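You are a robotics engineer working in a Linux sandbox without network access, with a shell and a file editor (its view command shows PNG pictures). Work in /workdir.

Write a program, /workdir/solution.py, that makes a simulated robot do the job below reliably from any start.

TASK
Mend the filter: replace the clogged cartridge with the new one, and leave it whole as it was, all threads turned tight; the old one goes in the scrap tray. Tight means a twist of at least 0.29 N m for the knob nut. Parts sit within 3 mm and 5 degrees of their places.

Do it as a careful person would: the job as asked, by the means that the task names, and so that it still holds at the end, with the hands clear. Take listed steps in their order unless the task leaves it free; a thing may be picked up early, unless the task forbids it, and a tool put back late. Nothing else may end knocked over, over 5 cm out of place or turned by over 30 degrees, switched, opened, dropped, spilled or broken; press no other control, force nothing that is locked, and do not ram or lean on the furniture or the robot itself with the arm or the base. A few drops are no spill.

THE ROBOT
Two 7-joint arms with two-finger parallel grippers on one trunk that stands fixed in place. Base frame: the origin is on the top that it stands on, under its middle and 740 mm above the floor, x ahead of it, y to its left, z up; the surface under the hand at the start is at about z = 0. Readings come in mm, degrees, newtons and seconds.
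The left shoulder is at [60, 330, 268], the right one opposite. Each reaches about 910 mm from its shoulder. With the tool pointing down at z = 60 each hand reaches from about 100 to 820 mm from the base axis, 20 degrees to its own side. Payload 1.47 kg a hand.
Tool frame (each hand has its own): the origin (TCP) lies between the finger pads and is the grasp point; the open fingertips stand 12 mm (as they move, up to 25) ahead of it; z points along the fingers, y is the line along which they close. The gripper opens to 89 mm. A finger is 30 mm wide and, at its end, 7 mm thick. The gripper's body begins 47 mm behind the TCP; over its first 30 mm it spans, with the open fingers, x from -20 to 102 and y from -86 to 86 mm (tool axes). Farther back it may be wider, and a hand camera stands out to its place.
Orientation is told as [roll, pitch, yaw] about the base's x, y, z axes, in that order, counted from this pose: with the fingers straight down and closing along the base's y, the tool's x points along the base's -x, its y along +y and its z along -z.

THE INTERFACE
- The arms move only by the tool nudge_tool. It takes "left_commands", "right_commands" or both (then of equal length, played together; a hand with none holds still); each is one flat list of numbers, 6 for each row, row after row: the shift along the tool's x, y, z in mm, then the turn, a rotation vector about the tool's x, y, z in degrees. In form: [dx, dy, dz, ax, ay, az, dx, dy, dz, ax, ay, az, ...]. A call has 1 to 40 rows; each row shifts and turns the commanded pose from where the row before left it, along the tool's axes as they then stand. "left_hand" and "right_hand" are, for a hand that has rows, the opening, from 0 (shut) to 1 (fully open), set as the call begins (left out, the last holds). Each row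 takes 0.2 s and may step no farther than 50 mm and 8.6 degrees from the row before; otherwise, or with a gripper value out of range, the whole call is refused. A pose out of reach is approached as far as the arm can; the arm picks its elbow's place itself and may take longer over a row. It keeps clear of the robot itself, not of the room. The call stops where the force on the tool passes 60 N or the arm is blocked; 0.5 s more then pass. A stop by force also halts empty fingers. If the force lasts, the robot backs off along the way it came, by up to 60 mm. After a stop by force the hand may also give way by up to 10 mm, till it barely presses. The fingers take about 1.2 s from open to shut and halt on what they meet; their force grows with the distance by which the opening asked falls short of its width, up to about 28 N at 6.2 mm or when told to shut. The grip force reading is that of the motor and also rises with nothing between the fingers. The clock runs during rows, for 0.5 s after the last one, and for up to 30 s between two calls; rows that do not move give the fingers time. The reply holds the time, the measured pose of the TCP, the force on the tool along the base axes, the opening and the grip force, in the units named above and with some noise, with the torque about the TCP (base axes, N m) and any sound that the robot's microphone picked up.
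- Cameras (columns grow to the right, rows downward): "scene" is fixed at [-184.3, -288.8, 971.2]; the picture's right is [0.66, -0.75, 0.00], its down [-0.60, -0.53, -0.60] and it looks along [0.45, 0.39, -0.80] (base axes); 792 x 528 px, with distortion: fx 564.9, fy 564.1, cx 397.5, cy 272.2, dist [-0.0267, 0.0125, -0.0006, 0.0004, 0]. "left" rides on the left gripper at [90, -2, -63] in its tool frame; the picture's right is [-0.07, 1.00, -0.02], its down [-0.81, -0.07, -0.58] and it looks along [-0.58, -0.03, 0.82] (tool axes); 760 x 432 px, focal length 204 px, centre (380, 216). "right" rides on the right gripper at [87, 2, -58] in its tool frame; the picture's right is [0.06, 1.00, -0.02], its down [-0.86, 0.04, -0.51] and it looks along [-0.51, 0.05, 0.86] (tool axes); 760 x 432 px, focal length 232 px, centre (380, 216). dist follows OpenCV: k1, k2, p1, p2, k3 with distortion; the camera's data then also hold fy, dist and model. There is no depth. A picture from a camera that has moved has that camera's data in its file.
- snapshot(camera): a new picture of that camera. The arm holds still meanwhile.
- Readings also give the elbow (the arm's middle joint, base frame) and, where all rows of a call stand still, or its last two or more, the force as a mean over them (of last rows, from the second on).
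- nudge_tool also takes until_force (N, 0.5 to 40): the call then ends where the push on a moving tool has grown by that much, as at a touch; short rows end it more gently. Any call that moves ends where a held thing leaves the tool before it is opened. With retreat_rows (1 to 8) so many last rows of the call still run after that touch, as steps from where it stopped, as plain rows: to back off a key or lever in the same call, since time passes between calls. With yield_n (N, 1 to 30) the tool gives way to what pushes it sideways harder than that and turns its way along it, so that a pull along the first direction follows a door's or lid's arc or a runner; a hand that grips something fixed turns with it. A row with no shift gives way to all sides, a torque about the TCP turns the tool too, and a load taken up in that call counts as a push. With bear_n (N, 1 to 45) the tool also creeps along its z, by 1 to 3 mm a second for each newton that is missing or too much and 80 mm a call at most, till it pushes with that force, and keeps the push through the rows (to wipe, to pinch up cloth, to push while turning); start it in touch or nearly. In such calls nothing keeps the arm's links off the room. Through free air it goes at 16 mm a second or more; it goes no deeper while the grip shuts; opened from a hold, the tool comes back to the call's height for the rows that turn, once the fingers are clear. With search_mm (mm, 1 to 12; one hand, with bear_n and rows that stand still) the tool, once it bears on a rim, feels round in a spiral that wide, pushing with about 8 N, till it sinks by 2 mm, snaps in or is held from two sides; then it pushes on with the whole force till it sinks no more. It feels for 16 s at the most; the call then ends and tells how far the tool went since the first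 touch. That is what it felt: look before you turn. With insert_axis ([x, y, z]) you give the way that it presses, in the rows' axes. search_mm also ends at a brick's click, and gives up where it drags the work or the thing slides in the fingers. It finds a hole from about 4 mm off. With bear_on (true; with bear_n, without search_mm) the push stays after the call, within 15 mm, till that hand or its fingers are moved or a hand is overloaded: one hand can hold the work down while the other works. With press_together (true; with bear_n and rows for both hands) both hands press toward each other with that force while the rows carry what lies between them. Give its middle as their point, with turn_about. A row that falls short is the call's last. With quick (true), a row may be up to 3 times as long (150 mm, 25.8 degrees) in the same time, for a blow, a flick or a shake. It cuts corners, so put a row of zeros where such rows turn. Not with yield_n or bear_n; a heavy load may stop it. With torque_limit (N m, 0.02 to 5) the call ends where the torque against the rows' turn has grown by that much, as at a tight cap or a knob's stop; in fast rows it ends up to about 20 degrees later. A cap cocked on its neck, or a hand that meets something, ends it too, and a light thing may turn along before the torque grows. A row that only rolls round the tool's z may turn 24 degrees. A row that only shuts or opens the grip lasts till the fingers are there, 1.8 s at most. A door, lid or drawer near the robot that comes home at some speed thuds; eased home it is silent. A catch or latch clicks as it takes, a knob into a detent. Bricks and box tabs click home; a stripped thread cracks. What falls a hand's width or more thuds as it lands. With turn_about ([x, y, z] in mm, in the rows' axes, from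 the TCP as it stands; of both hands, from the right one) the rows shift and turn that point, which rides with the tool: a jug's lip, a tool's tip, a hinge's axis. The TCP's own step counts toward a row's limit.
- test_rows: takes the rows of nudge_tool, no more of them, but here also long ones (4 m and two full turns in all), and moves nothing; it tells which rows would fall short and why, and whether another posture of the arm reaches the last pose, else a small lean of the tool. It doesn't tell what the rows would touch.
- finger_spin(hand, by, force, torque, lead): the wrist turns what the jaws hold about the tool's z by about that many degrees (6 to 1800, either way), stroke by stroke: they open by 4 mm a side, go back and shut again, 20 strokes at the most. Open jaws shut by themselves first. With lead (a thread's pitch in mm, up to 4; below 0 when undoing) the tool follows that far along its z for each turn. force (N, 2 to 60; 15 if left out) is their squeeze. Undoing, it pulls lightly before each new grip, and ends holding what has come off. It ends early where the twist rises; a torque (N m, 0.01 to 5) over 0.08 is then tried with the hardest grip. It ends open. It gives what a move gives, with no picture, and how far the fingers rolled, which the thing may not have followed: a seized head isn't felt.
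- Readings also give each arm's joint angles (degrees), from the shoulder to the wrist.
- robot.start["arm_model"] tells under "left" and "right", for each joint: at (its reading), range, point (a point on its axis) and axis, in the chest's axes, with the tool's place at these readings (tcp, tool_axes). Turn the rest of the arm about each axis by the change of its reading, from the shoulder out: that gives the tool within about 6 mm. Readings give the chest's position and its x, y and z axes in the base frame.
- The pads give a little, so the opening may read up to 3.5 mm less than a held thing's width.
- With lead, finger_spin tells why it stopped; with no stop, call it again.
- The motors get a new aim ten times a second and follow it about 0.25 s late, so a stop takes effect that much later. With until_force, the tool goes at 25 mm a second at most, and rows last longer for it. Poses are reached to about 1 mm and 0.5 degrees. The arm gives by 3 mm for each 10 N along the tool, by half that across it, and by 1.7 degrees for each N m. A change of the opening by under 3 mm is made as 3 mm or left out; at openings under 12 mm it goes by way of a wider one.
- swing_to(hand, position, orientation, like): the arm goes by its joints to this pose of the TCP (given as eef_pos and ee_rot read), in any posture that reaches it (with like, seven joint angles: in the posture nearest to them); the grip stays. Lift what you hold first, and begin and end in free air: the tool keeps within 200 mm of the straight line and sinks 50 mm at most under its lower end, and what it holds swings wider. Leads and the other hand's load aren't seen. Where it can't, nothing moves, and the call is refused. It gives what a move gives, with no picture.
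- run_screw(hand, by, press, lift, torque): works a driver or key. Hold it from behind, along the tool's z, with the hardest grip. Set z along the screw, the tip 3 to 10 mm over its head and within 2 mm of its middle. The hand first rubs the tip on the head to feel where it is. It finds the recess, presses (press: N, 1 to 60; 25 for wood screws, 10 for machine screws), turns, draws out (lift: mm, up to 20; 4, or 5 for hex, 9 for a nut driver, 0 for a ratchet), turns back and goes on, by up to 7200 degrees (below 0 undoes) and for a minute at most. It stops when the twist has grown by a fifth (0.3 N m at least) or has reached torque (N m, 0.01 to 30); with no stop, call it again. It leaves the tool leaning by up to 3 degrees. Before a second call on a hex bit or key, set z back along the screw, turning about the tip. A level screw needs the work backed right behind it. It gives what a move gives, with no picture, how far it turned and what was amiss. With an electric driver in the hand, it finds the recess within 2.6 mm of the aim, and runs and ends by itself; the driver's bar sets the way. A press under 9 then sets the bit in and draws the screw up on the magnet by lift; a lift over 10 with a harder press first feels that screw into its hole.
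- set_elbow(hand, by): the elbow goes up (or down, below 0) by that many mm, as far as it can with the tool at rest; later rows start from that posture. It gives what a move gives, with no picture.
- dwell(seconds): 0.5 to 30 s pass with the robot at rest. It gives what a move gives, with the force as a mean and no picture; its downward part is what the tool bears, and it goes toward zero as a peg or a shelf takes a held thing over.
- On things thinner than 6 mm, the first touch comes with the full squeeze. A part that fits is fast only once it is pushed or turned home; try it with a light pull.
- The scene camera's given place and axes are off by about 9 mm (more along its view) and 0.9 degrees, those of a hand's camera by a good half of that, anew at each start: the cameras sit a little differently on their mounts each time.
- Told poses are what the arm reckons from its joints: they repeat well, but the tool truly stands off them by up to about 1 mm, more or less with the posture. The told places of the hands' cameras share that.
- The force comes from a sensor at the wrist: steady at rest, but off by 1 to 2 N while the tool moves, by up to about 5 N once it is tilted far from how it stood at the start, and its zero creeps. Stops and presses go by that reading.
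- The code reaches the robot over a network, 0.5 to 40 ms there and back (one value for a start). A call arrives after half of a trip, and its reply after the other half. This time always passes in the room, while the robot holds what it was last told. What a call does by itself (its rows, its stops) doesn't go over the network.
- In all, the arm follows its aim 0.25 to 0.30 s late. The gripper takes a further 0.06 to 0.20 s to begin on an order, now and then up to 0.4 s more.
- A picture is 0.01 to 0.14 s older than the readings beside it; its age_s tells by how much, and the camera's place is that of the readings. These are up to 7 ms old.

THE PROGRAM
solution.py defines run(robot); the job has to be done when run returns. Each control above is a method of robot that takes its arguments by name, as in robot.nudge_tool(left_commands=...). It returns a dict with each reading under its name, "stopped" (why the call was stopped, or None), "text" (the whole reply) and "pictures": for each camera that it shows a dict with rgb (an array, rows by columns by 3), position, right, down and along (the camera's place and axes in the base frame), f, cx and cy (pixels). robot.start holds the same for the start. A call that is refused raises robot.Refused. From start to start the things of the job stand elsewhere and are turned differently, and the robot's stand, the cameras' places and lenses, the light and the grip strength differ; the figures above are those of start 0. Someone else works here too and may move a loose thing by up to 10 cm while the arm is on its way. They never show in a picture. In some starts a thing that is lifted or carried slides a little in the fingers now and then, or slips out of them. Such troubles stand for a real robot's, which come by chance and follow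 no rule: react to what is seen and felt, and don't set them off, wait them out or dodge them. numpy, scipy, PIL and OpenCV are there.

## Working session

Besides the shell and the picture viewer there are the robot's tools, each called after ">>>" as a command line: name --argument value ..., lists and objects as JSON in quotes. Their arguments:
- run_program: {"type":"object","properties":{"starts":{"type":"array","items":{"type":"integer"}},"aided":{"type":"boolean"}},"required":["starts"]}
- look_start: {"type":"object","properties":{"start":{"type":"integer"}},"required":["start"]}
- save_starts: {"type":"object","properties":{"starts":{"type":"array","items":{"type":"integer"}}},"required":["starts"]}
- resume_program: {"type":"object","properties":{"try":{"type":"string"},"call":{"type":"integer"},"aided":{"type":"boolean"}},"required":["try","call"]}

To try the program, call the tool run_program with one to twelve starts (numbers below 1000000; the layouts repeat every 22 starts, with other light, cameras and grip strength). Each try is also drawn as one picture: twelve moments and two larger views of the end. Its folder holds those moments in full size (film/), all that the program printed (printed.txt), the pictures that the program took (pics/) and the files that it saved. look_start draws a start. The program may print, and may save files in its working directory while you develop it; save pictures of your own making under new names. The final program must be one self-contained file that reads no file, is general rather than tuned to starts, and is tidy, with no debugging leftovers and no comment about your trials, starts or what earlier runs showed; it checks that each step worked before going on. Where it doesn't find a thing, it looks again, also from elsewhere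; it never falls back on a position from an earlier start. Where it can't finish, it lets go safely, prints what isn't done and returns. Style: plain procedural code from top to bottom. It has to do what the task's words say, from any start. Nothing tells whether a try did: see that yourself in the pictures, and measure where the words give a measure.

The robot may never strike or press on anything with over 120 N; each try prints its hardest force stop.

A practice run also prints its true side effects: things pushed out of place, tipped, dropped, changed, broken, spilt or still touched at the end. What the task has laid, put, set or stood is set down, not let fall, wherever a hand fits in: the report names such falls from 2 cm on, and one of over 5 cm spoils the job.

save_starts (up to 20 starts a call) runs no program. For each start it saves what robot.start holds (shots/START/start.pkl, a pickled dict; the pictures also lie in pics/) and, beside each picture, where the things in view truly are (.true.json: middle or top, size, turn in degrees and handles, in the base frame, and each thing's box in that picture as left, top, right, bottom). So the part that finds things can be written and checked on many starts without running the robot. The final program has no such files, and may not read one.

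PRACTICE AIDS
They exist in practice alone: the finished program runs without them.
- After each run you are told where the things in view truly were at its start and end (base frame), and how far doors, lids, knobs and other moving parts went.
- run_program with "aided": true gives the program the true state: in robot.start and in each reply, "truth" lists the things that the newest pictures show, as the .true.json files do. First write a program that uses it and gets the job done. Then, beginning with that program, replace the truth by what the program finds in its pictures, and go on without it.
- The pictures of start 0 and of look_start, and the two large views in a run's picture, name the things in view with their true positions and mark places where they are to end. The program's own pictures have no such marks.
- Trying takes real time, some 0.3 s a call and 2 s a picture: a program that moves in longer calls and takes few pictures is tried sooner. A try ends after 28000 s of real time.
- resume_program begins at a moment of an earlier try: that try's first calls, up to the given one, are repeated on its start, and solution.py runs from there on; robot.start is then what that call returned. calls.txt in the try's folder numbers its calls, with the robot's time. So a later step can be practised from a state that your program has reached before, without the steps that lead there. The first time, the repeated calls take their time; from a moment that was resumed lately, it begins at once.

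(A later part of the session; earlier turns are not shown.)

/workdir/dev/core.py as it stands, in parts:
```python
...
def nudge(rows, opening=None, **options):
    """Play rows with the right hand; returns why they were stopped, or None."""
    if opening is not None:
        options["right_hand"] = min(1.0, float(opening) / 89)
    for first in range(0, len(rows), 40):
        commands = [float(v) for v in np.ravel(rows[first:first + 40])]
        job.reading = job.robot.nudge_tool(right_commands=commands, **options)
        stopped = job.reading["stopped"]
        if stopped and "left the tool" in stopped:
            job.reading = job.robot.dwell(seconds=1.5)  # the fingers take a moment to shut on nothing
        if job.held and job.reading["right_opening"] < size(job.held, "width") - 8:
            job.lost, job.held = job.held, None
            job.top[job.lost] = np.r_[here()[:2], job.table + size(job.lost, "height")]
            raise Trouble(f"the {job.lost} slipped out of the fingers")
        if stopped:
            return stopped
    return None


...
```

```bash
cd /workdir; grep -n "highest" dev/core.py | head -3; cp dev/core.py dev/core_v6.py; cat dev/core.py dev/wrap.py > solution.py; python3 -m py_compile solution.py && echo ok
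```

```text
736:    The pads let the twist ease off after each step, so the three highest readings count.
738:    highest = [0, 0, 0]
741:        highest = sorted([*highest, job.reading["right_wrist_torque"][2] - job.torque_zero])[1:]
ok
```

>>> run_program --starts '[1021,1016,1014,38,70,51,44,1002]' --aided true

```text
start 1021: the program ran to its end; ended at 400 s after 264 calls; force stops 0; side effects: none; picture: runs/043_start1021/film.png
truly, at the start (base frame, mm): filter housing middle [302.0, 32.0, 68.0], turned -75.0 degrees; new cartridge middle [414.0, 144.0, 35.0], turned 95.0 degrees; filter cover middle [302.0, 32.0, 96.0], turned -75.0 degrees; knob nut middle [302.0, 32.0, 140.0], turned -115.0 degrees; clogged cartridge middle [302.0, 32.0, 59.0], turned -75.0 degrees; tray top [289.0, -207.0, -2.0], turned -112.0 degrees; scrap tray middle [289.0, -207.0, 12.0], turned -112.0 degrees; leaflet middle [627.0, 164.0, 127.0], turned -87.0 degrees
truly, at the end (base frame, mm): filter housing middle [302.0, 33.0, 68.0], turned -78.0 degrees; new cartridge middle [302.0, 33.0, 59.0], turned 96.0 degrees; filter cover middle [302.0, 32.0, 96.0], turned -78.0 degrees; knob nut middle [302.0, 33.0, 139.0], turned -88.0 degrees; clogged cartridge middle [291.0, -206.0, 39.0], turned -102.0 degrees; tray top [290.0, -207.0, -2.0], turned -112.0 degrees; scrap tray middle [290.0, -207.0, 13.0], turned -112.0 degrees
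The filter is mended.
t 399.7 calls 264 scale 0.918 table -4.4

start 1016: the program ran to its end; ended at 408 s after 262 calls; force stops 0; side effects: none; picture: runs/043_start1016/film.png
truly, at the start (base frame, mm): filter housing middle [249.0, -29.0, 70.0], turned -83.0 degrees; new cartridge middle [238.0, 133.0, 34.0], turned 18.0 degrees; filter cover middle [249.0, -29.0, 100.0], turned -83.0 degrees; knob nut middle [249.0, -29.0, 147.0], turned 89.0 degrees; clogged cartridge middle [249.0, -29.0, 60.0], turned -83.0 degrees; tray top [281.0, -292.0, -6.0], turned -83.0 degrees; leaflet middle [561.0, 252.0, 123.0], turned -85.0 degrees; scrap tray middle [281.0, -292.0, 7.0], turned -83.0 degrees
truly, at the end (base frame, mm): filter housing middle [250.0, -30.0, 70.0], turned -84.0 degrees; new cartridge middle [250.0, -30.0, 60.0], turned 5.0 degrees; filter cover middle [250.0, -30.0, 100.0], turned -85.0 degrees; knob nut middle [250.0, -30.0, 146.0], turned -158.0 degrees; clogged cartridge middle [282.0, -292.0, 38.0], turned -131.0 degrees; tray top [281.0, -292.0, -6.0], turned -83.0 degrees; scrap tray middle [281.0, -292.0, 7.0], turned -83.0 degrees
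The filter is mended.
t 408.0 calls 262 scale 1.002 table -9.6

start 1014: the program ran to its end; ended at 431 s after 271 calls; force stops 0; side effects: none; picture: runs/043_start1014/film.png
truly, at the start (base frame, mm): filter housing middle [242.0, -23.0, 69.0], turned -138.0 degrees; new cartridge middle [161.0, 140.0, 34.0], turned -130.0 degrees; filter cover middle [242.0, -23.0, 100.0], turned -138.0 degrees; knob nut middle [242.0, -23.0, 147.0], turned -56.0 degrees; clogged cartridge middle [242.0, -23.0, 60.0], turned -138.0 degrees; tray top [323.0, -219.0, -6.0], turned -92.0 degrees; leaflet middle [532.0, 331.0, 123.0], turned -93.0 degrees; scrap tray middle [323.0, -219.0, 9.0], turned -92.0 degrees
truly, at the end (base frame, mm): filter housing middle [243.0, -23.0, 69.0], turned -138.0 degrees; new cartridge middle [243.0, -23.0, 60.0], turned -142.0 degrees; filter cover middle [243.0, -23.0, 100.0], turned -138.0 degrees; knob nut middle [243.0, -23.0, 146.0], turned -115.0 degrees; clogged cartridge middle [322.0, -218.0, 38.0], turned -175.0 degrees; tray top [323.0, -219.0, -6.0], turned -92.0 degrees; scrap tray middle [323.0, -219.0, 9.0], turned -92.0 degrees
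The filter is mended.
t 431.0 calls 271 scale 1.002 table -8.2

start 38: the program ran to its end; ended at 464 s after 288 calls; force stops 0; side effects: none; picture: runs/043_start38/film.png
truly, at the start (base frame, mm): filter housing middle [357.0, -17.0, 77.0], turned -86.0 degrees; new cartridge middle [176.0, 252.0, 41.0], turned 35.0 degrees; filter cover middle [357.0, -17.0, 107.0], turned -86.0 degrees; knob nut middle [357.0, -17.0, 153.0], turned -86.0 degrees; clogged cartridge middle [357.0, -17.0, 67.0], turned -86.0 degrees; tray top [318.0, -242.0, 1.0], turned -81.0 degrees; leaflet middle [542.0, 172.0, 130.0], turned -73.0 degrees; scrap tray middle [318.0, -242.0, 16.0], turned -81.0 degrees
truly, at the end (base frame, mm): filter housing middle [357.0, -17.0, 77.0], turned -86.0 degrees; new cartridge middle [356.0, -17.0, 67.0], turned 78.0 degrees; filter cover middle [356.0, -17.0, 107.0], turned -85.0 degrees; knob nut middle [357.0, -17.0, 153.0], turned -11.0 degrees; clogged cartridge middle [319.0, -242.0, 45.0], turned -114.0 degrees; tray top [318.0, -242.0, 1.0], turned -81.0 degrees; scrap tray middle [318.0, -242.0, 16.0], turned -81.0 degrees
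The filter is mended.
t 464.2 calls 288 scale 1.000 table -2.1

start 70: the program ran to its end; ended at 511 s after 333 calls; force stops 0; side effects: none; picture: runs/043_start70/film.png
truly, at the start (base frame, mm): filter housing middle [249.0, -29.0, 70.0], turned -83.0 degrees; new cartridge middle [238.0, 133.0, 34.0], turned 18.0 degrees; filter cover middle [249.0, -29.0, 100.0], turned -83.0 degrees; knob nut middle [249.0, -29.0, 147.0], turned 89.0 degrees; clogged cartridge middle [249.0, -29.0, 60.0], turned -83.0 degrees; tray top [281.0, -292.0, -6.0], turned -83.0 degrees; scrap tray middle [281.0, -292.0, 7.0], turned -83.0 degrees; leaflet middle [561.0, 252.0, 123.0], turned -85.0 degrees
truly, at the end (base frame, mm): filter housing middle [250.0, -26.0, 70.0], turned -89.0 degrees; new cartridge middle [250.0, -26.0, 60.0], turned 90.0 degrees; filter cover middle [250.0, -26.0, 100.0], turned -92.0 degrees; knob nut middle [250.0, -26.0, 146.0], turned -163.0 degrees; clogged cartridge middle [282.0, -292.0, 38.0], turned -131.0 degrees; tray top [282.0, -292.0, -6.0], turned -83.0 degrees; scrap tray middle [282.0, -292.0, 7.0], turned -83.0 degrees
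Trying to fit the new cartridge: the new cartridge slipped out of the fingers.
The filter is mended.
t 510.8 calls 333 scale 0.998 table -9.8

start 51: the program ran to its end; ended at 407 s after 263 calls; force stops 0; side effects: none; picture: runs/043_start51/film.png
truly, at the start (base frame, mm): filter housing middle [265.0, 54.0, 78.0], turned -85.0 degrees; new cartridge middle [389.0, 252.0, 42.0], turned 170.0 degrees; filter cover middle [265.0, 54.0, 108.0], turned -85.0 degrees; knob nut middle [265.0, 54.0, 154.0], turned -85.0 degrees; clogged cartridge middle [265.0, 54.0, 68.0], turned -85.0 degrees; tray top [278.0, -274.0, 3.0], turned -80.0 degrees; scrap tray middle [278.0, -274.0, 16.0], turned -80.0 degrees; leaflet middle [591.0, 139.0, 131.0], turned -78.0 degrees
truly, at the end (base frame, mm): filter housing middle [263.0, 53.0, 78.0], turned -85.0 degrees; new cartridge middle [263.0, 54.0, 68.0], turned 171.0 degrees; filter cover middle [263.0, 54.0, 108.0], turned -85.0 degrees; knob nut middle [263.0, 53.0, 154.0], turned -108.0 degrees; clogged cartridge middle [277.0, -276.0, 46.0], turned -132.0 degrees; tray top [278.0, -274.0, 3.0], turned -80.0 degrees; scrap tray middle [278.0, -274.0, 16.0], turned -80.0 degrees
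The filter is mended.
t 407.2 calls 263 scale 0.991 table -0.6

start 44: the program ran to its end; ended at 388 s after 252 calls; force stops 0; side effects: none; picture: runs/043_start44/film.png
truly, at the start (base frame, mm): filter housing middle [163.0, 69.0, 74.0], turned -71.0 degrees; new cartridge middle [308.0, 149.0, 41.0], turned -78.0 degrees; filter cover middle [163.0, 69.0, 102.0], turned -71.0 degrees; knob nut middle [163.0, 69.0, 146.0], turned 73.0 degrees; clogged cartridge middle [163.0, 69.0, 65.0], turned -71.0 degrees; tray top [266.0, -178.0, 4.0], turned -82.0 degrees; leaflet middle [579.0, 371.0, 132.0], turned -87.0 degrees; scrap tray middle [266.0, -178.0, 17.0], turned -82.0 degrees
truly, at the end (base frame, mm): filter housing middle [165.0, 71.0, 74.0], turned -75.0 degrees; new cartridge middle [165.0, 71.0, 65.0], turned -69.0 degrees; filter cover middle [165.0, 71.0, 102.0], turned -73.0 degrees; knob nut middle [165.0, 71.0, 146.0], turned -39.0 degrees; clogged cartridge middle [267.0, -177.0, 45.0], turned -109.0 degrees; tray top [266.0, -178.0, 4.0], turned -82.0 degrees; scrap tray middle [266.0, -178.0, 17.0], turned -82.0 degrees
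The filter is mended.
t 387.6 calls 252 scale 0.936 table -0.8

start 1002: the program ran to its end; ended at 436 s after 336 calls; force stops 0; side effects: none; picture: runs/043_start1002/film.png
truly, at the start (base frame, mm): filter housing middle [222.0, -39.0, 69.0], turned -76.0 degrees; new cartridge middle [294.0, 302.0, 34.0], turned -24.0 degrees; filter cover middle [222.0, -39.0, 98.0], turned -76.0 degrees; knob nut middle [222.0, -39.0, 145.0], turned 8.0 degrees; clogged cartridge middle [222.0, -39.0, 59.0], turned -76.0 degrees; tray top [266.0, -310.0, -5.0], turned -93.0 degrees; leaflet middle [554.0, 230.0, 124.0], turned -70.0 degrees; scrap tray middle [266.0, -310.0, 8.0], turned -93.0 degrees
truly, at the end (base frame, mm): filter housing middle [222.0, -39.0, 69.0], turned -76.0 degrees; new cartridge middle [223.0, -39.0, 59.0], turned -83.0 degrees; filter cover middle [222.0, -39.0, 98.0], turned -76.0 degrees; knob nut middle [222.0, -39.0, 143.0], turned 5.0 degrees; clogged cartridge middle [266.0, -310.0, 38.0], turned -131.0 degrees; tray top [266.0, -310.0, -5.0], turned -93.0 degrees; scrap tray middle [266.0, -310.0, 8.0], turned -93.0 degrees
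The filter is mended.
t 436.3 calls 336 scale 0.964 table -6.5
```

```bash
cd /workdir; for r in runs/043_*; do echo "== $r"; grep -B13 "< tighten" $r/log.txt | grep -E "bear_n|tighten" | sed -E 's/.*F\[([^]]*)\] Tz([-0-9.]*).*INHAND \[[^ ]* [^ ]* ([^]]*)\] tilt ([0-9]*) yaw ([-0-9]*).*/\2(y\5 z\3 t\4)/' | tr '\n' ' '; echo; done; echo; grep -c "test" runs/043_start1002/log.txt; grep -n "snapshot\|test_rows\|swing" runs/039_start1016/calls.txt | awk -F'[: ]' '{printf "%s:%s ",$2,substr($5,1,2)}'; cat > solution.py <<'E'
def run(robot):
    r = robot.snapshot(camera="right")
    t = r.get("truth") or []
    t = t["things"] if isinstance(t, dict) else t
    for o in t: print(o["name"], o.get("centre"), o.get("tilt"), o.get("yaw"))
E
```

```text
== runs/043_start1002
0.20(y20 z14.3 t0) 0.34(y17 z14.3 t0) 0.35(y14 z14.3 t0) 0.42(y11 z14.3 t0) 0.41(y8 z14.3 t0) 0.49(y7 z14.2 t0) 0.48(y5 z14.3 t0) 0.53(y5 z14.0 t0) < tighten -> 0.50  
== runs/043_start1014
0.31(y-106 z15.0 t0) 0.38(y-109 z15.0 t0) 0.47(y-112 z14.9 t0) 0.54(y-114 z14.9 t0) < tighten -> 0.47  
== runs/043_start1016
0.28(y-144 z13.9 t0) 0.18(y-147 z13.6 t0) 0.20(y-150 z13.5 t0) 0.38(y-152 z13.2 t0) 0.45(y-155 z13.1 t0) 0.58(y-157 z12.8 t0) < tighten -> 0.47  
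== runs/043_start1021
-0.11(y-68 z13.1 t0) 0.11(y-71 z12.8 t0) 0.43(y-74 z12.8 t0) 0.40(y-77 z12.7 t0) 0.38(y-80 z12.7 t0) 0.52(y-82 z12.7 t0) 0.42(y-85 z12.9 t0) 0.78(y-88 z12.9 t0) < tighten -> 0.58  
== runs/043_start38
0.34(y-3 z17.3 t0) 0.44(y-6 z16.7 t0) 0.40(y-8 z16.6 t0) 0.57(y-11 z16.5 t0) < tighten -> 0.48  
== runs/043_start44
-0.04(y-23 z13.0 t0) 0.29(y-26 z13.0 t0) 0.41(y-29 z13.0 t0) 0.39(y-32 z12.9 t0) 0.28(y-34 z13.0 t0) 0.43(y-36 z12.9 t0) 0.53(y-38 z12.8 t0) 0.54(y-39 z12.8 t0) < tighten -> 0.51  
== runs/043_start51
0.33(y-100 z14.8 t0) 0.41(y-103 z14.8 t0) 0.44(y-105 z14.7 t0) 0.58(y-108 z14.7 t0) < tighten -> 0.48  
== runs/043_start70
0.14(y-145 z13.5 t0) 0.16(y-148 z13.5 t0) 0.17(y-151 z13.4 t0) 0.36(y-153 z13.4 t0) 0.34(y-156 z13.4 t0) 0.44(y-159 z13.3 t0) 0.52(y-161 z13.3 t0) 0.51(y-163 z13.0 t0) < tighten -> 0.49  

54
2:sw 3:sw 4:sw 5:sw 7:sn 9:sn 11:sn 13:sn 15:sn 16:te 18:sn 19:te 21:sn 22:te 24:sn 25:te 27:sn 28:te 30:sn 31:te 33:sn 39:te 41:sn 42:te 45:sn 47:sn 50:te 51:te 99:te 105:sn 106:te 108:sn 109:te 112:sn 114:sn 117:te 124:sw 125:te 127:sn 128:te 130:sn 131:te 133:sn 134:te 136:sn 137:te 139:sn 140:te 142:sn 143:te 145:sn 146:te 147:te 149:sn 150:te 153:sn 155:sn 157:te 160:sn 161:te 167:sn 168:te 170:sn 171:te 174:sn 176:sn 178:te 183:sw 184:te 186:sn 187:te 189:sn 190:te 192:sn 193:te 195:sn 196:te 198:sn 199:te 201:sn 202:te 207:sw 208:te 210:sn 211:te 213:sn 214:te 216:sn 217:te 219:sn 220:te 222:sn 223:te 225:sn 226:te 228:sn 229:te 235:te 243:sw 244:te 246:sn 247:te 249:sn 250:te 252:sn 253:te 255:sn 256:te 257:te 258:te 260:sn 261:te 263:sn 264:te 267:sn 269:sn 271:te 274:sn 275:te 278:sn 280:sn 283:sn 286:sn 287:te 289:sn 290:te 293:sn 295:sn 297:te 300:sn 301:te 304:sn 306:sn 309:sn 312:sn 313:te 315:sn 316:te 319:sn 321:sn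 323:te 326:sn 327:te 330:sn 331:te 332:te 385:sn 388:sn 
```

>>> resume_program --try "039_start1016" --call 389 --aided true

```text
start 1016: the program ran to its end; ended at 622 s after 1 calls; force stops 0; side effects: none; picture: runs/044_start1016/film.png
truly, at the start (base frame, mm): filter housing middle [249.0, -29.0, 70.0], turned -83.0 degrees; new cartridge middle [238.0, 133.0, 34.0], turned 18.0 degrees; filter cover middle [249.0, -29.0, 100.0], turned -83.0 degrees; knob nut middle [249.0, -29.0, 147.0], turned 89.0 degrees; clogged cartridge middle [249.0, -29.0, 60.0], turned -83.0 degrees; tray top [281.0, -292.0, -6.0], turned -83.0 degrees; leaflet middle [561.0, 252.0, 123.0], turned -85.0 degrees; scrap tray middle [281.0, -292.0, 7.0], turned -83.0 degrees
truly, at the end (base frame, mm):
```

```bash
cd /workdir; cp dev/core.py solution.py; ls runs/039_start1016/pics | grep png | tail -34 | tr '\n' ' '; python3 - <<'E'
import glob,cv2,numpy as np
f=sorted(glob.glob('/workdir/runs/039_start1016/pics/*right.png'))
sel=[f[i] for i in (-27,-22,-17,-16,-15,-9,-8,-2,-1)]
im=[]
for p in sel:
    a=cv2.resize(cv2.imread(p),(500,284)); cv2.putText(a,p.split('/')[-1],(4,16),0,0.5,(0,255,255),1); im.append(a)
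cv2.imwrite('/workdir/dev/m1016.png',np.vstack([np.hstack(im[i:i+3]) for i in (0,3,6)]))
E
```

```text
248_right.png 251_right.png 254_right.png 258_right.png 261_right.png 264_right.png 284_right.png 287_right.png 291_right.png 294_right.png 299_right.png 302_right.png 306_right.png 308_right.png 314_right.png 318_right.png 320_right.png 324_right.png 327_right.png 330_right.png 334_right.png 336_right.png 341_right.png 346_right.png 348_right.png 351_right.png 354_right.png 358_right.png 362_right.png 364_right.png 369_right.png 373_right.png 432_right.png 435_right.png 
```

View /workdir/dev/m1016.png

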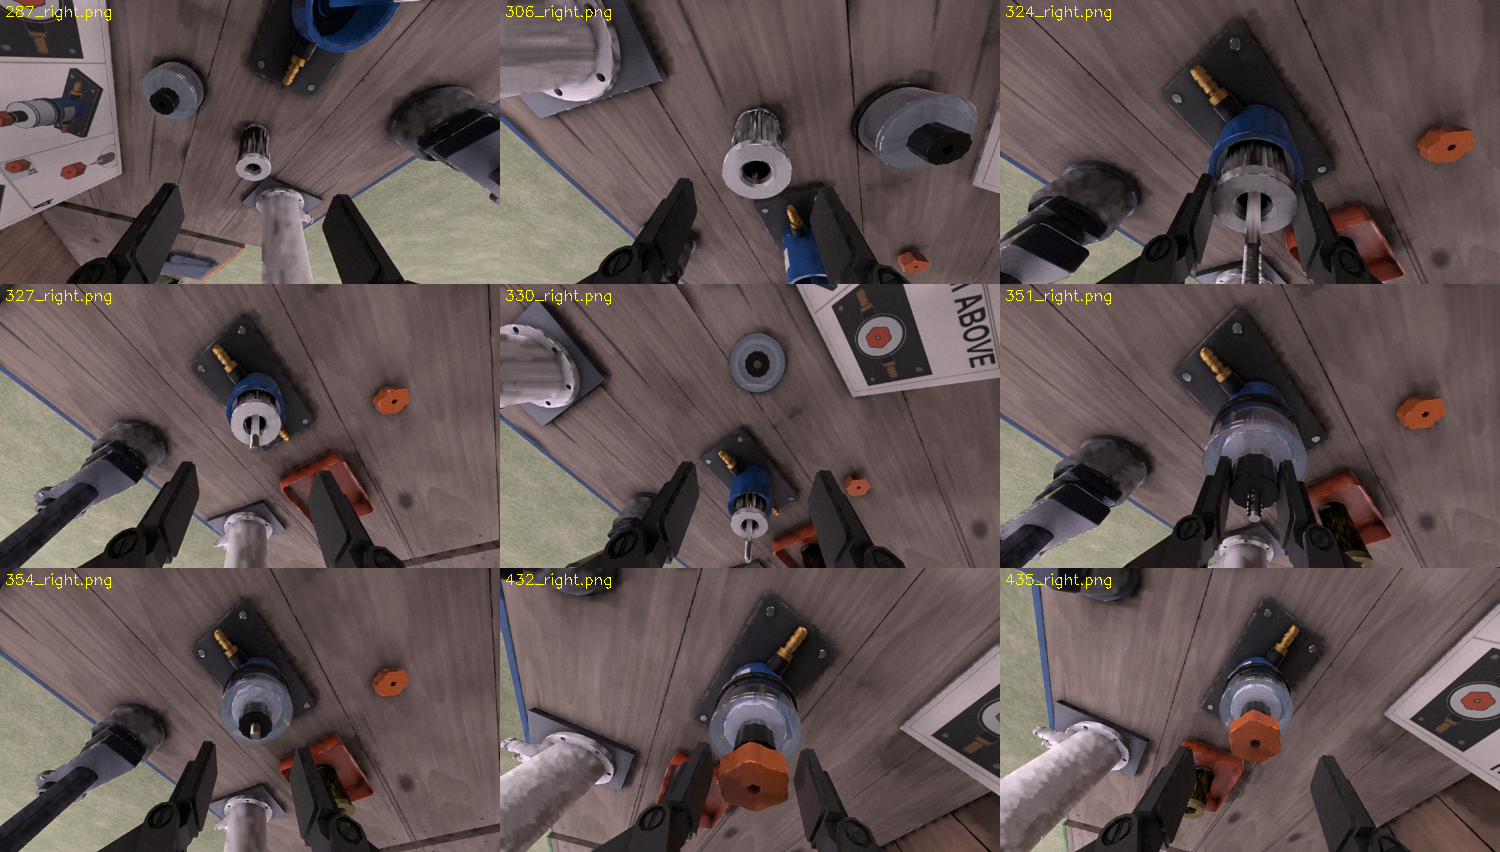

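```bash
cd /workdir; cmp solution.py dev/core_v6.py && echo final; awk 'length>120' solution.py | wc -l; python3 -m pyflakes solution.py 2>&1 | head
```

```text
final
0
python3.13: No module named pyflakes
```

>>> run_program --starts '[1023,1024,1025,1026,1027,1028,1029,1030,1031,1032,1033]'

```text
start 1023: the program ran to its end; ended at 403 s after 254 calls; force stops 0; side effects: none; picture: runs/045_start1023/film.png
truly, at the start (base frame, mm): filter housing middle [202.0, 42.0, 70.0], turned 5.0 degrees; new cartridge middle [222.0, 277.0, 36.0], turned -87.0 degrees; filter cover middle [202.0, 42.0, 99.0], turned 5.0 degrees; knob nut middle [202.0, 42.0, 145.0], turned -5.0 degrees; clogged cartridge middle [202.0, 42.0, 60.0], turned 5.0 degrees; tray top [210.0, -211.0, -2.0], turned -104.0 degrees; leaflet middle [545.0, 238.0, 127.0], turned -87.0 degrees
truly, at the end (base frame, mm): filter housing middle [202.0, 42.0, 70.0], turned 5.0 degrees; new cartridge middle [202.0, 41.0, 60.0], turned -43.0 degrees; filter cover middle [202.0, 41.0, 99.0], turned 8.0 degrees; knob nut middle [202.0, 42.0, 143.0], turned -92.0 degrees; clogged cartridge middle [209.0, -212.0, 40.0], turned -26.0 degrees; tray top [210.0, -211.0, -2.0], turned -104.0 degrees; scrap tray middle [210.0, -211.0, 13.0], turned -104.0 degrees
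The filter is mended.

start 1024: the program ran to its end; ended at 370 s after 242 calls; force stops 0; side effects: none; picture: runs/045_start1024/film.png
truly, at the start (base frame, mm): filter housing middle [222.0, -39.0, 69.0], turned -76.0 degrees; new cartridge middle [294.0, 302.0, 34.0], turned -24.0 degrees; filter cover middle [222.0, -39.0, 98.0], turned -76.0 degrees; knob nut middle [222.0, -39.0, 145.0], turned 8.0 degrees; clogged cartridge middle [222.0, -39.0, 59.0], turned -76.0 degrees; tray top [266.0, -310.0, -5.0], turned -93.0 degrees; scrap tray middle [266.0, -310.0, 8.0], turned -93.0 degrees; leaflet middle [554.0, 230.0, 124.0], turned -70.0 degrees
truly, at the end (base frame, mm): filter housing middle [222.0, -39.0, 69.0], turned -76.0 degrees; new cartridge middle [222.0, -39.0, 59.0], turned -33.0 degrees; filter cover middle [223.0, -39.0, 98.0], turned -76.0 degrees; knob nut middle [222.0, -39.0, 143.0], turned 1.0 degrees; clogged cartridge middle [264.0, -309.0, 38.0], turned -135.0 degrees; tray top [266.0, -310.0, -5.0], turned -93.0 degrees; scrap tray middle [266.0, -310.0, 8.0], turned -93.0 degrees
The filter is mended.

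start 1025: the program ran to its end; ended at 396 s after 252 calls; force stops 0; side effects: none; picture: runs/045_start1025/film.png
truly, at the start (base frame, mm): filter housing middle [336.0, -8.0, 73.0], turned -34.0 degrees; new cartridge middle [295.0, 158.0, 38.0], turned 95.0 degrees; filter cover middle [336.0, -8.0, 104.0], turned -34.0 degrees; knob nut middle [336.0, -8.0, 150.0], turned 92.0 degrees; clogged cartridge middle [336.0, -8.0, 63.0], turned -34.0 degrees; tray top [262.0, -283.0, -2.0], turned -101.0 degrees; leaflet middle [624.0, 168.0, 127.0], turned -91.0 degrees; scrap tray middle [262.0, -283.0, 10.0], turned -101.0 degrees
truly, at the end (base frame, mm): filter housing middle [336.0, -8.0, 73.0], turned -34.0 degrees; new cartridge middle [336.0, -8.0, 63.0], turned 80.0 degrees; filter cover middle [336.0, -8.0, 104.0], turned -33.0 degrees; knob nut middle [336.0, -8.0, 150.0], turned -16.0 degrees; clogged cartridge middle [264.0, -286.0, 41.0], turned -71.0 degrees; tray top [262.0, -283.0, -2.0], turned -101.0 degrees; scrap tray middle [262.0, -283.0, 10.0], turned -101.0 degrees
The filter is mended.

start 1026: the program ran to its end; ended at 448 s after 272 calls; force stops 0; side effects: none; picture: runs/045_start1026/film.png
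truly, at the start (base frame, mm): filter housing middle [291.0, 0.0, 76.0], turned -93.0 degrees; new cartridge middle [352.0, 202.0, 40.0], turned 96.0 degrees; filter cover middle [291.0, 0.0, 107.0], turned -93.0 degrees; knob nut middle [291.0, 0.0, 155.0], turned 130.0 degrees; clogged cartridge middle [291.0, 0.0, 66.0], turned -93.0 degrees; tray top [304.0, -220.0, -1.0], turned -89.0 degrees; leaflet middle [555.0, 172.0, 127.0], turned -94.0 degrees; scrap tray middle [304.0, -220.0, 12.0], turned -89.0 degrees
truly, at the end (base frame, mm): filter housing middle [290.0, 0.0, 76.0], turned -93.0 degrees; new cartridge middle [290.0, 0.0, 66.0], turned 91.0 degrees; filter cover middle [290.0, -1.0, 107.0], turned -92.0 degrees; knob nut middle [290.0, 0.0, 155.0], turned -124.0 degrees; clogged cartridge middle [305.0, -217.0, 44.0], turned -124.0 degrees; tray top [304.0, -220.0, -1.0], turned -89.0 degrees; scrap tray middle [304.0, -220.0, 12.0], turned -89.0 degrees
The filter is mended.

start 1027: the program ran to its end; ended at 444 s after 283 calls; force stops 0; side effects: none; picture: runs/045_start1027/film.png
truly, at the start (base frame, mm): filter housing middle [264.0, 20.0, 72.0], turned -102.0 degrees; new cartridge middle [223.0, 180.0, 36.0], turned -74.0 degrees; filter cover middle [264.0, 20.0, 103.0], turned -102.0 degrees; knob nut middle [264.0, 20.0, 149.0], turned -102.0 degrees; clogged cartridge middle [264.0, 20.0, 62.0], turned -102.0 degrees; tray top [265.0, -259.0, -4.0], turned -85.0 degrees; scrap tray middle [265.0, -259.0, 9.0], turned -85.0 degrees; leaflet middle [404.0, 395.0, 124.0], turned -83.0 degrees
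truly, at the end (base frame, mm): filter housing middle [264.0, 20.0, 72.0], turned -102.0 degrees; new cartridge middle [264.0, 20.0, 62.0], turned -87.0 degrees; filter cover middle [265.0, 20.0, 103.0], turned -103.0 degrees; knob nut middle [264.0, 20.0, 149.0], turned -51.0 degrees; clogged cartridge middle [264.0, -258.0, 40.0], turned -143.0 degrees; tray top [265.0, -259.0, -4.0], turned -85.0 degrees; scrap tray middle [265.0, -259.0, 9.0], turned -85.0 degrees
The filter is mended.

start 1028: the program ran to its end; ended at 464 s after 288 calls; force stops 0; side effects: none; picture: runs/045_start1028/film.png
truly, at the start (base frame, mm): filter housing middle [357.0, -17.0, 77.0], turned -86.0 degrees; new cartridge middle [176.0, 252.0, 41.0], turned 35.0 degrees; filter cover middle [357.0, -17.0, 107.0], turned -86.0 degrees; knob nut middle [357.0, -17.0, 153.0], turned -86.0 degrees; clogged cartridge middle [357.0, -17.0, 67.0], turned -86.0 degrees; tray top [318.0, -242.0, 1.0], turned -81.0 degrees; leaflet middle [542.0, 172.0, 130.0], turned -73.0 degrees; scrap tray middle [318.0, -242.0, 16.0], turned -81.0 degrees
truly, at the end (base frame, mm): filter housing middle [357.0, -16.0, 77.0], turned -89.0 degrees; new cartridge middle [357.0, -16.0, 67.0], turned 81.0 degrees; filter cover middle [358.0, -16.0, 107.0], turned -89.0 degrees; knob nut middle [357.0, -16.0, 153.0], turned -19.0 degrees; clogged cartridge middle [319.0, -241.0, 45.0], turned -114.0 degrees; tray top [318.0, -242.0, 1.0], turned -81.0 degrees; scrap tray middle [318.0, -242.0, 16.0], turned -81.0 degrees
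The filter is mended.

start 1029: the program ran to its end; ended at 422 s after 273 calls; force stops 0; side effects: none; picture: runs/045_start1029/film.png
truly, at the start (base frame, mm): filter housing middle [306.0, -35.0, 73.0], turned -140.0 degrees; new cartridge middle [271.0, 164.0, 39.0], turned 14.0 degrees; filter cover middle [306.0, -35.0, 101.0], turned -140.0 degrees; knob nut middle [306.0, -35.0, 145.0], turned -140.0 degrees; clogged cartridge middle [306.0, -35.0, 64.0], turned -140.0 degrees; tray top [291.0, -239.0, 3.0], turned -88.0 degrees; scrap tray middle [291.0, -239.0, 17.0], turned -88.0 degrees; leaflet middle [588.0, 209.0, 131.0], turned -88.0 degrees
truly, at the end (base frame, mm): filter housing middle [306.0, -35.0, 73.0], turned -140.0 degrees; new cartridge middle [306.0, -35.0, 64.0], turned -3.0 degrees; filter cover middle [306.0, -35.0, 101.0], turned -140.0 degrees; knob nut middle [306.0, -35.0, 145.0], turned -46.0 degrees; clogged cartridge middle [291.0, -239.0, 44.0], turned -168.0 degrees; tray top [291.0, -239.0, 3.0], turned -88.0 degrees; scrap tray middle [291.0, -239.0, 17.0], turned -88.0 degrees
The filter is mended.

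start 1030: the program ran to its end; ended at 978 s after 2127 calls; force stops 0; side effects: none; picture: runs/045_start1030/film.png
truly, at the start (base frame, mm): filter housing middle [280.0, -54.0, 66.0], turned -84.0 degrees; new cartridge middle [162.0, 285.0, 32.0], turned -5.0 degrees; filter cover middle [280.0, -54.0, 95.0], turned -84.0 degrees; knob nut middle [280.0, -54.0, 141.0], turned 55.0 degrees; clogged cartridge middle [280.0, -54.0, 57.0], turned -84.0 degrees; tray top [258.0, -261.0, -6.0], turned -84.0 degrees; leaflet middle [524.0, 170.0, 123.0], turned -104.0 degrees; scrap tray middle [258.0, -261.0, 9.0], turned -84.0 degrees
truly, at the end (base frame, mm): filter housing middle [280.0, -54.0, 66.0], turned -84.0 degrees; new cartridge middle [205.0, 450.0, 16.0], turned 87.0 degrees; filter cover middle [450.0, -165.0, 23.0], turned -113.0 degrees; knob nut middle [300.0, 150.0, 2.0], turned 80.0 degrees; clogged cartridge middle [259.0, -260.0, 36.0], turned -120.0 degrees; tray top [258.0, -261.0, -6.0], turned -84.0 degrees; scrap tray middle [258.0, -261.0, 9.0], turned -84.0 degrees
Trying to take the knob nut off: the knob nut slipped out of the fingers.
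Trying to fit the new cartridge: the new cartridge slipped out of the fingers.
Trying to fit the new cartridge: the new cartridge is not to be seen.
Trying to fit the new cartridge: the new cartridge is not to be seen.
Trying to fit the new cartridge: the new cartridge is not to be seen.
Trying to fit the new cartridge: the new cartridge is not to be seen.
Trying to fit the new cartridge: the new cartridge is not to be seen.
Not done: fit the new cartridge; put the cover back; screw the knob nut on tight

start 1031: the program ran to its end; ended at 478 s after 310 calls; force stops 0; side effects: none; picture: runs/045_start1031/film.png
truly, at the start (base frame, mm): filter housing middle [142.0, -49.0, 76.0], turned -118.0 degrees; new cartridge middle [331.0, -153.0, 41.0], turned -109.0 degrees; filter cover middle [142.0, -49.0, 106.0], turned -118.0 degrees; knob nut middle [142.0, -49.0, 152.0], turned -12.0 degrees; clogged cartridge middle [142.0, -49.0, 66.0], turned -118.0 degrees; tray top [204.0, -360.0, 2.0], turned -95.0 degrees; leaflet middle [486.0, 170.0, 131.0], turned -102.0 degrees; scrap tray middle [204.0, -360.0, 15.0], turned -95.0 degrees
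truly, at the end (base frame, mm): filter housing middle [142.0, -48.0, 76.0], turned -118.0 degrees; new cartridge middle [142.0, -48.0, 66.0], turned -113.0 degrees; filter cover middle [142.0, -48.0, 106.0], turned -118.0 degrees; knob nut middle [142.0, -48.0, 151.0], turned -62.0 degrees; clogged cartridge middle [206.0, -359.0, 45.0], turned -166.0 degrees; tray top [204.0, -360.0, 2.0], turned -95.0 degrees; scrap tray middle [204.0, -360.0, 15.0], turned -95.0 degrees
Trying to put the clogged cartridge in the scrap tray: the clogged cartridge slipped out of the fingers.
The filter is mended.

start 1032: the program ran to its end; ended at 568 s after 373 calls; force stops 0; side effects: none; picture: runs/045_start1032/film.png
truly, at the start (base frame, mm): filter housing middle [215.0, -62.0, 71.0], turned -140.0 degrees; new cartridge middle [213.0, 193.0, 35.0], turned -79.0 degrees; filter cover middle [215.0, -62.0, 102.0], turned -140.0 degrees; knob nut middle [215.0, -62.0, 148.0], turned -140.0 degrees; clogged cartridge middle [215.0, -62.0, 61.0], turned -140.0 degrees; tray top [207.0, -379.0, -5.0], turned -92.0 degrees; leaflet middle [570.0, 108.0, 123.0], turned -112.0 degrees
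truly, at the end (base frame, mm): 
Trying to put the clogged cartridge in the scrap tray: the clogged cartridge slipped out of the fingers.
Trying to fit the new cartridge: the new cartridge slipped out of the fingers.
The filter is mended.

start 1033: the program ran to its end; ended at 494 s after 352 calls; force stops 0; side effects: none; picture: runs/045_start1033/film.png
truly, at the start (base frame, mm): filter housing middle [245.0, 47.0, 72.0], turned -167.0 degrees; new cartridge middle [217.0, 301.0, 38.0], turned 16.0 degrees; filter cover middle [245.0, 47.0, 101.0], turned -167.0 degrees; knob nut middle [245.0, 47.0, 145.0], turned -167.0 degrees; clogged cartridge middle [245.0, 47.0, 62.0], turned -167.0 degrees; tray top [241.0, -214.0, 0.0], turned -90.0 degrees; leaflet middle [569.0, 146.0, 129.0], turned -94.0 degrees; scrap tray middle [241.0, -214.0, 14.0], turned -90.0 degrees
truly, at the end (base frame, mm): filter housing middle [245.0, 51.0, 72.0], turned -171.0 degrees; new cartridge middle [245.0, 50.0, 62.0], turned -9.0 degrees; filter cover middle [245.0, 50.0, 101.0], turned -172.0 degrees; knob nut middle [245.0, 51.0, 145.0], turned 69.0 degrees; clogged cartridge middle [241.0, -215.0, 42.0], turned 162.0 degrees; tray top [241.0, -214.0, 0.0], turned -90.0 degrees; scrap tray middle [241.0, -214.0, 14.0], turned -90.0 degrees
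Trying to screw the knob nut on tight: the knob nut does not sit on the cover.
The filter is mended.
```

View /workdir/runs/045_start1030/film.png

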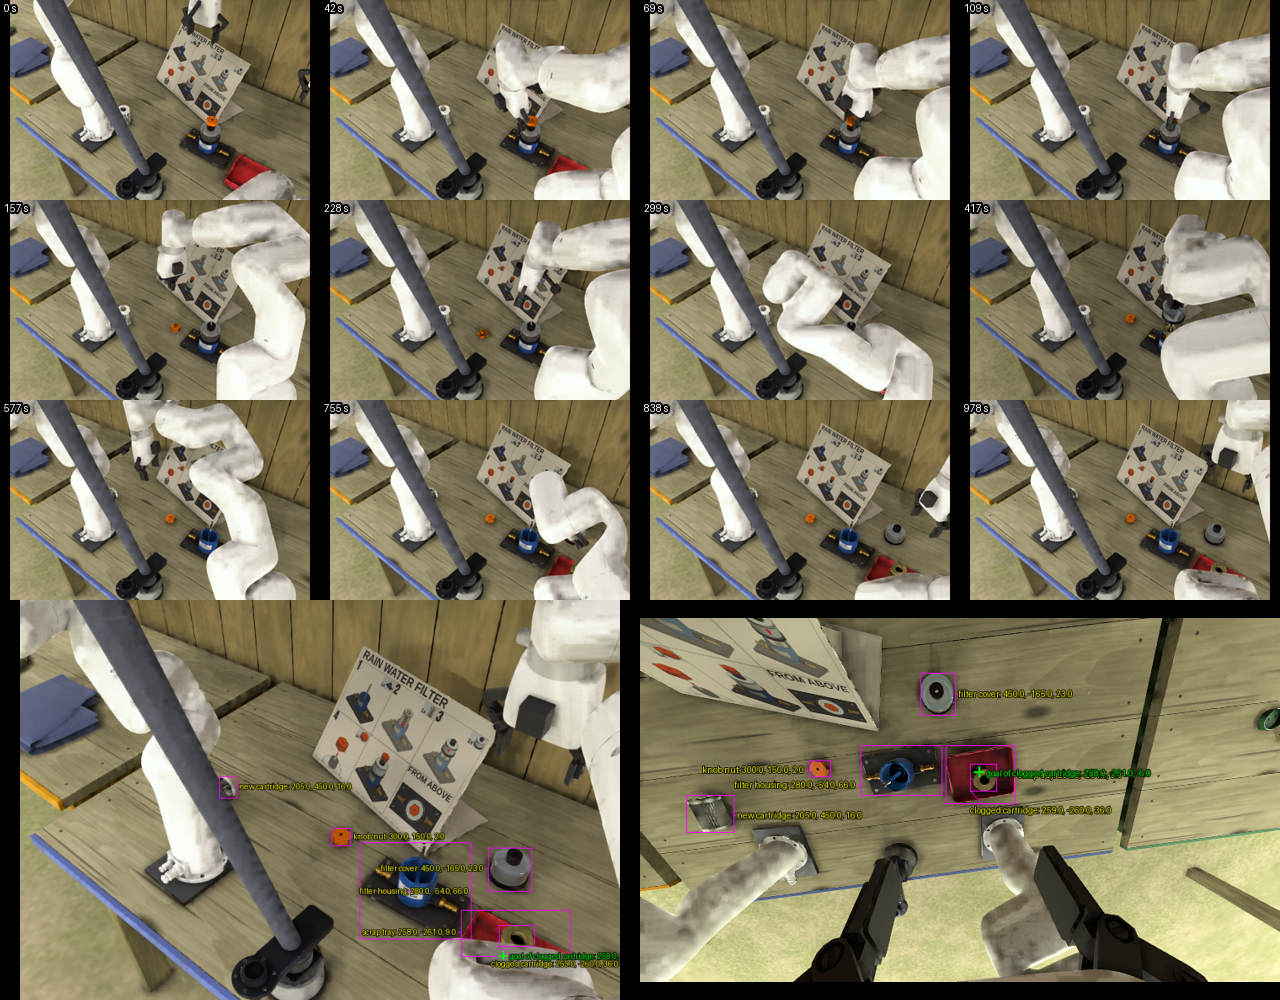

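View /workdir/runs/045_start1032/film.png

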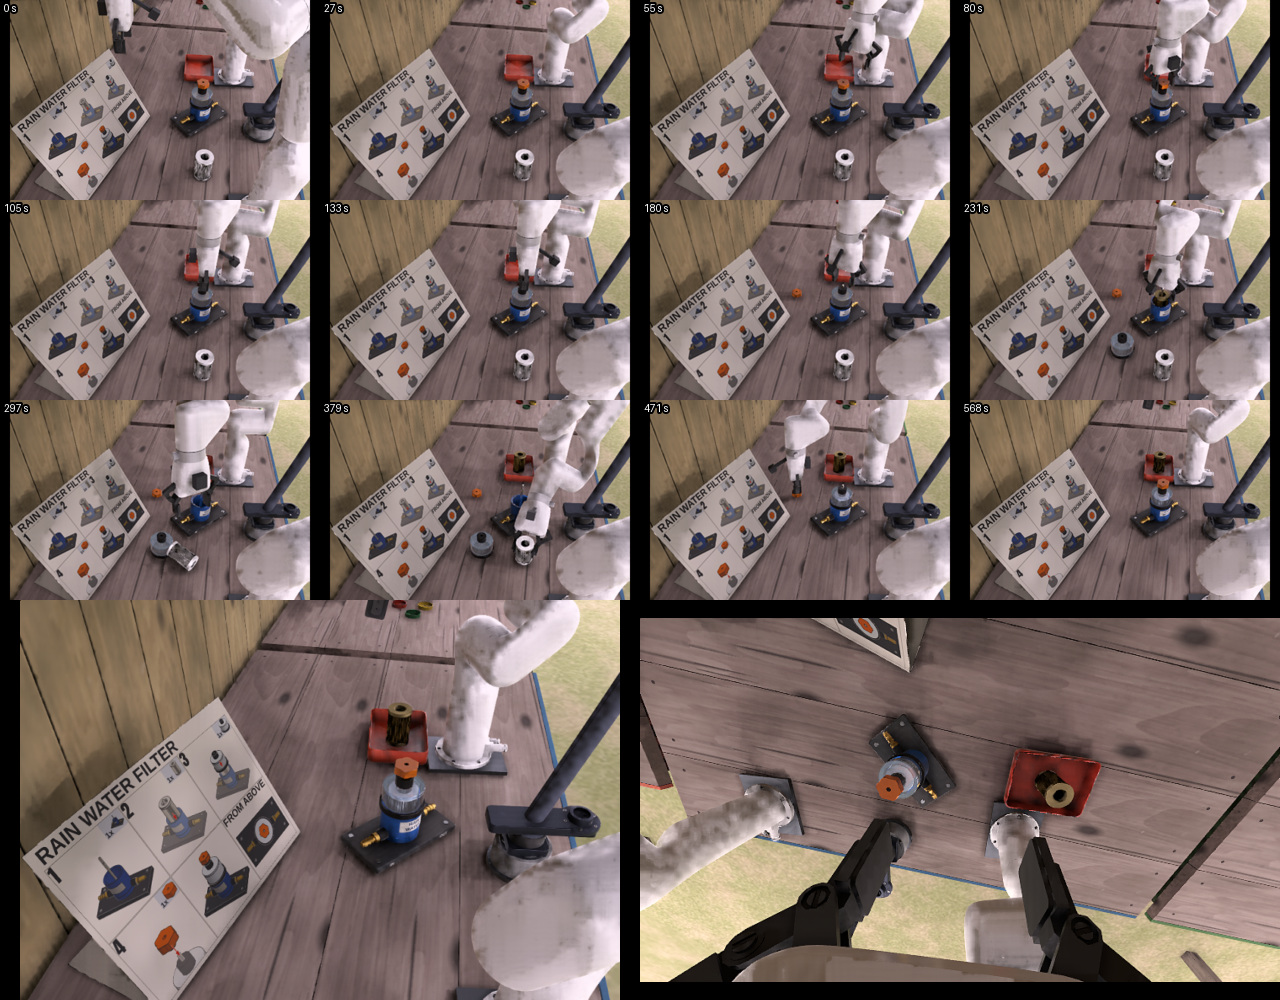

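```bash
cd /workdir; for s in 1030 1033; do echo $s; grep "snapshot\|swing\|dwell" runs/045_start$s/calls.txt | awk '{printf "%s:%s ",$1,substr($4,1,2)}' | cut -c1-900; echo; done; tail -50 runs/045_start1033/calls.txt | tr '\n' ';' | sed 's/nudge_tool/n/g; s/ s / /g'; python3 - <<'E'
import glob,cv2,numpy as np
f=sorted(glob.glob('/workdir/runs/045_start1033/pics/*right.png'))
sel=f[-9:]
im=[]
for p in sel:
    a=cv2.resize(cv2.imread(p),(500,284)); cv2.putText(a,p.split('/')[-1],(4,16),0,0.5,(0,255,255),1); im.append(a)
cv2.imwrite('/workdir/dev/m1033.png',np.vstack([np.hstack(im[i:i+3]) for i in (0,3,6)]))
E
```

```text
1030
2:sw 3:sw 4:sw 5:sw 7:sn 9:sn 11:sn 13:sn 15:sn 18:sn 21:sn 24:sn 27:sn 30:sn 33:sn 42:sn 46:sn 48:sn 98:dw 102:sw 105:sn 108:sn 111:sn 114:sn 117:sn 120:sn 123:sn 139:sw 142:sn 145:sn 148:sn 151:sn 154:sn 156:sn 158:sn 160:sn 162:sn 164:sn 167:sn 170:sn 173:sn 176:sn 179:sn 195:sw 198:sn 201:sn 204:sn 207:sn 210:sn 225:sw 228:sn 231:sn 234:sn 237:sn 240:sn 243:sn 247:sn 249:sn 258:sn 262:sn 266:sn 268:sn 273:sn 280:sn 283:sn 286:sn 290:sn 292:sn 295:dw 298:sw 301:sn 304:sn 307:sn 310:sn 316:sn 324:sn 332:sn 334:sn 336:sn 338:sn 340:sn 342:sn 491:sn 494:sn 497:sn 500:sn 503:sn 507:sn 650:sn 653:sn 656:sn 659:sn 662:sn 665:sw 668:sn 671:sn 674:sn 677:sn 683:sn 690:sn 697:sn 699:sn 701:sn 703:sn 705:sn 707:sn 856:sn 859:sn 862:sn 865:sn 868:sn 871:sn 874:sn 877:sn 880:sn 883:sn 887:sn 1030:sw 1033:sn 1036:sn 1039:sn 1042:sn 1048:sn 1056:sn 1064:sn 1066:sn 1068:sn 1070:sn 1072:sn 1074:sn 12

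1033
2:sw 3:sw 4:sw 5:sw 7:sn 9:sn 11:sn 13:sn 15:sn 18:sn 21:sn 24:sn 27:sn 30:sn 33:sn 41:sn 45:sn 47:sn 105:sn 108:sn 112:sn 114:sn 123:sn 127:sn 131:sn 133:sn 138:sn 145:sn 148:sn 152:sn 156:sn 159:sn 182:sn 184:sn 193:sn 196:sn 200:sn 202:sn 207:sn 211:sn 214:sn 217:sn 221:sn 223:sn 227:sn 231:sn 233:sn 238:sn 242:sn 244:sn 247:sn 250:sn 253:sn 257:sn 259:sn 264:sn 268:sn 270:sn 273:sn 320:sn 326:sw 329:sn 332:sn 336:sn 338:sn 347:sn 350:sn 

303 435.6 n;304 438.4 n;305 440.4 n;306 443.1 n;307 445.0 n;308 447.8 n;309 449.8 n;310 452.5 n;311 454.2 n;312 456.3 n;313 457.3 n;314 458.2 n;315 459.2 n;316 460.1 n;317 461.1 n;318 462.1 n;319 463.6 n;320 463.7 snapshot;321 465.3 n;322 466.3 n;323 467.0 n;324 468.2 n;325 469.8 n;326 472.0 swing_to;327 472.0 test_rows;328 474.4 n;329 474.4 snapshot;330 474.5 test_rows;331 475.4 n;332 475.4 snapshot;333 475.6 test_rows;334 477.3 n;335 478.9 n;336 478.9 snapshot;337 481.4 n;338 481.4 snapshot;339 483.3 n;340 483.4 test_rows;341 483.4 test_rows;342 484.2 n;343 485.1 n;344 486.1 n;345 487.1 n;346 488.6 n;347 488.7 snapshot;348 489.9 n;349 490.9 n;350 490.9 snapshot;351 491.7 n;352 494.0 n;
```

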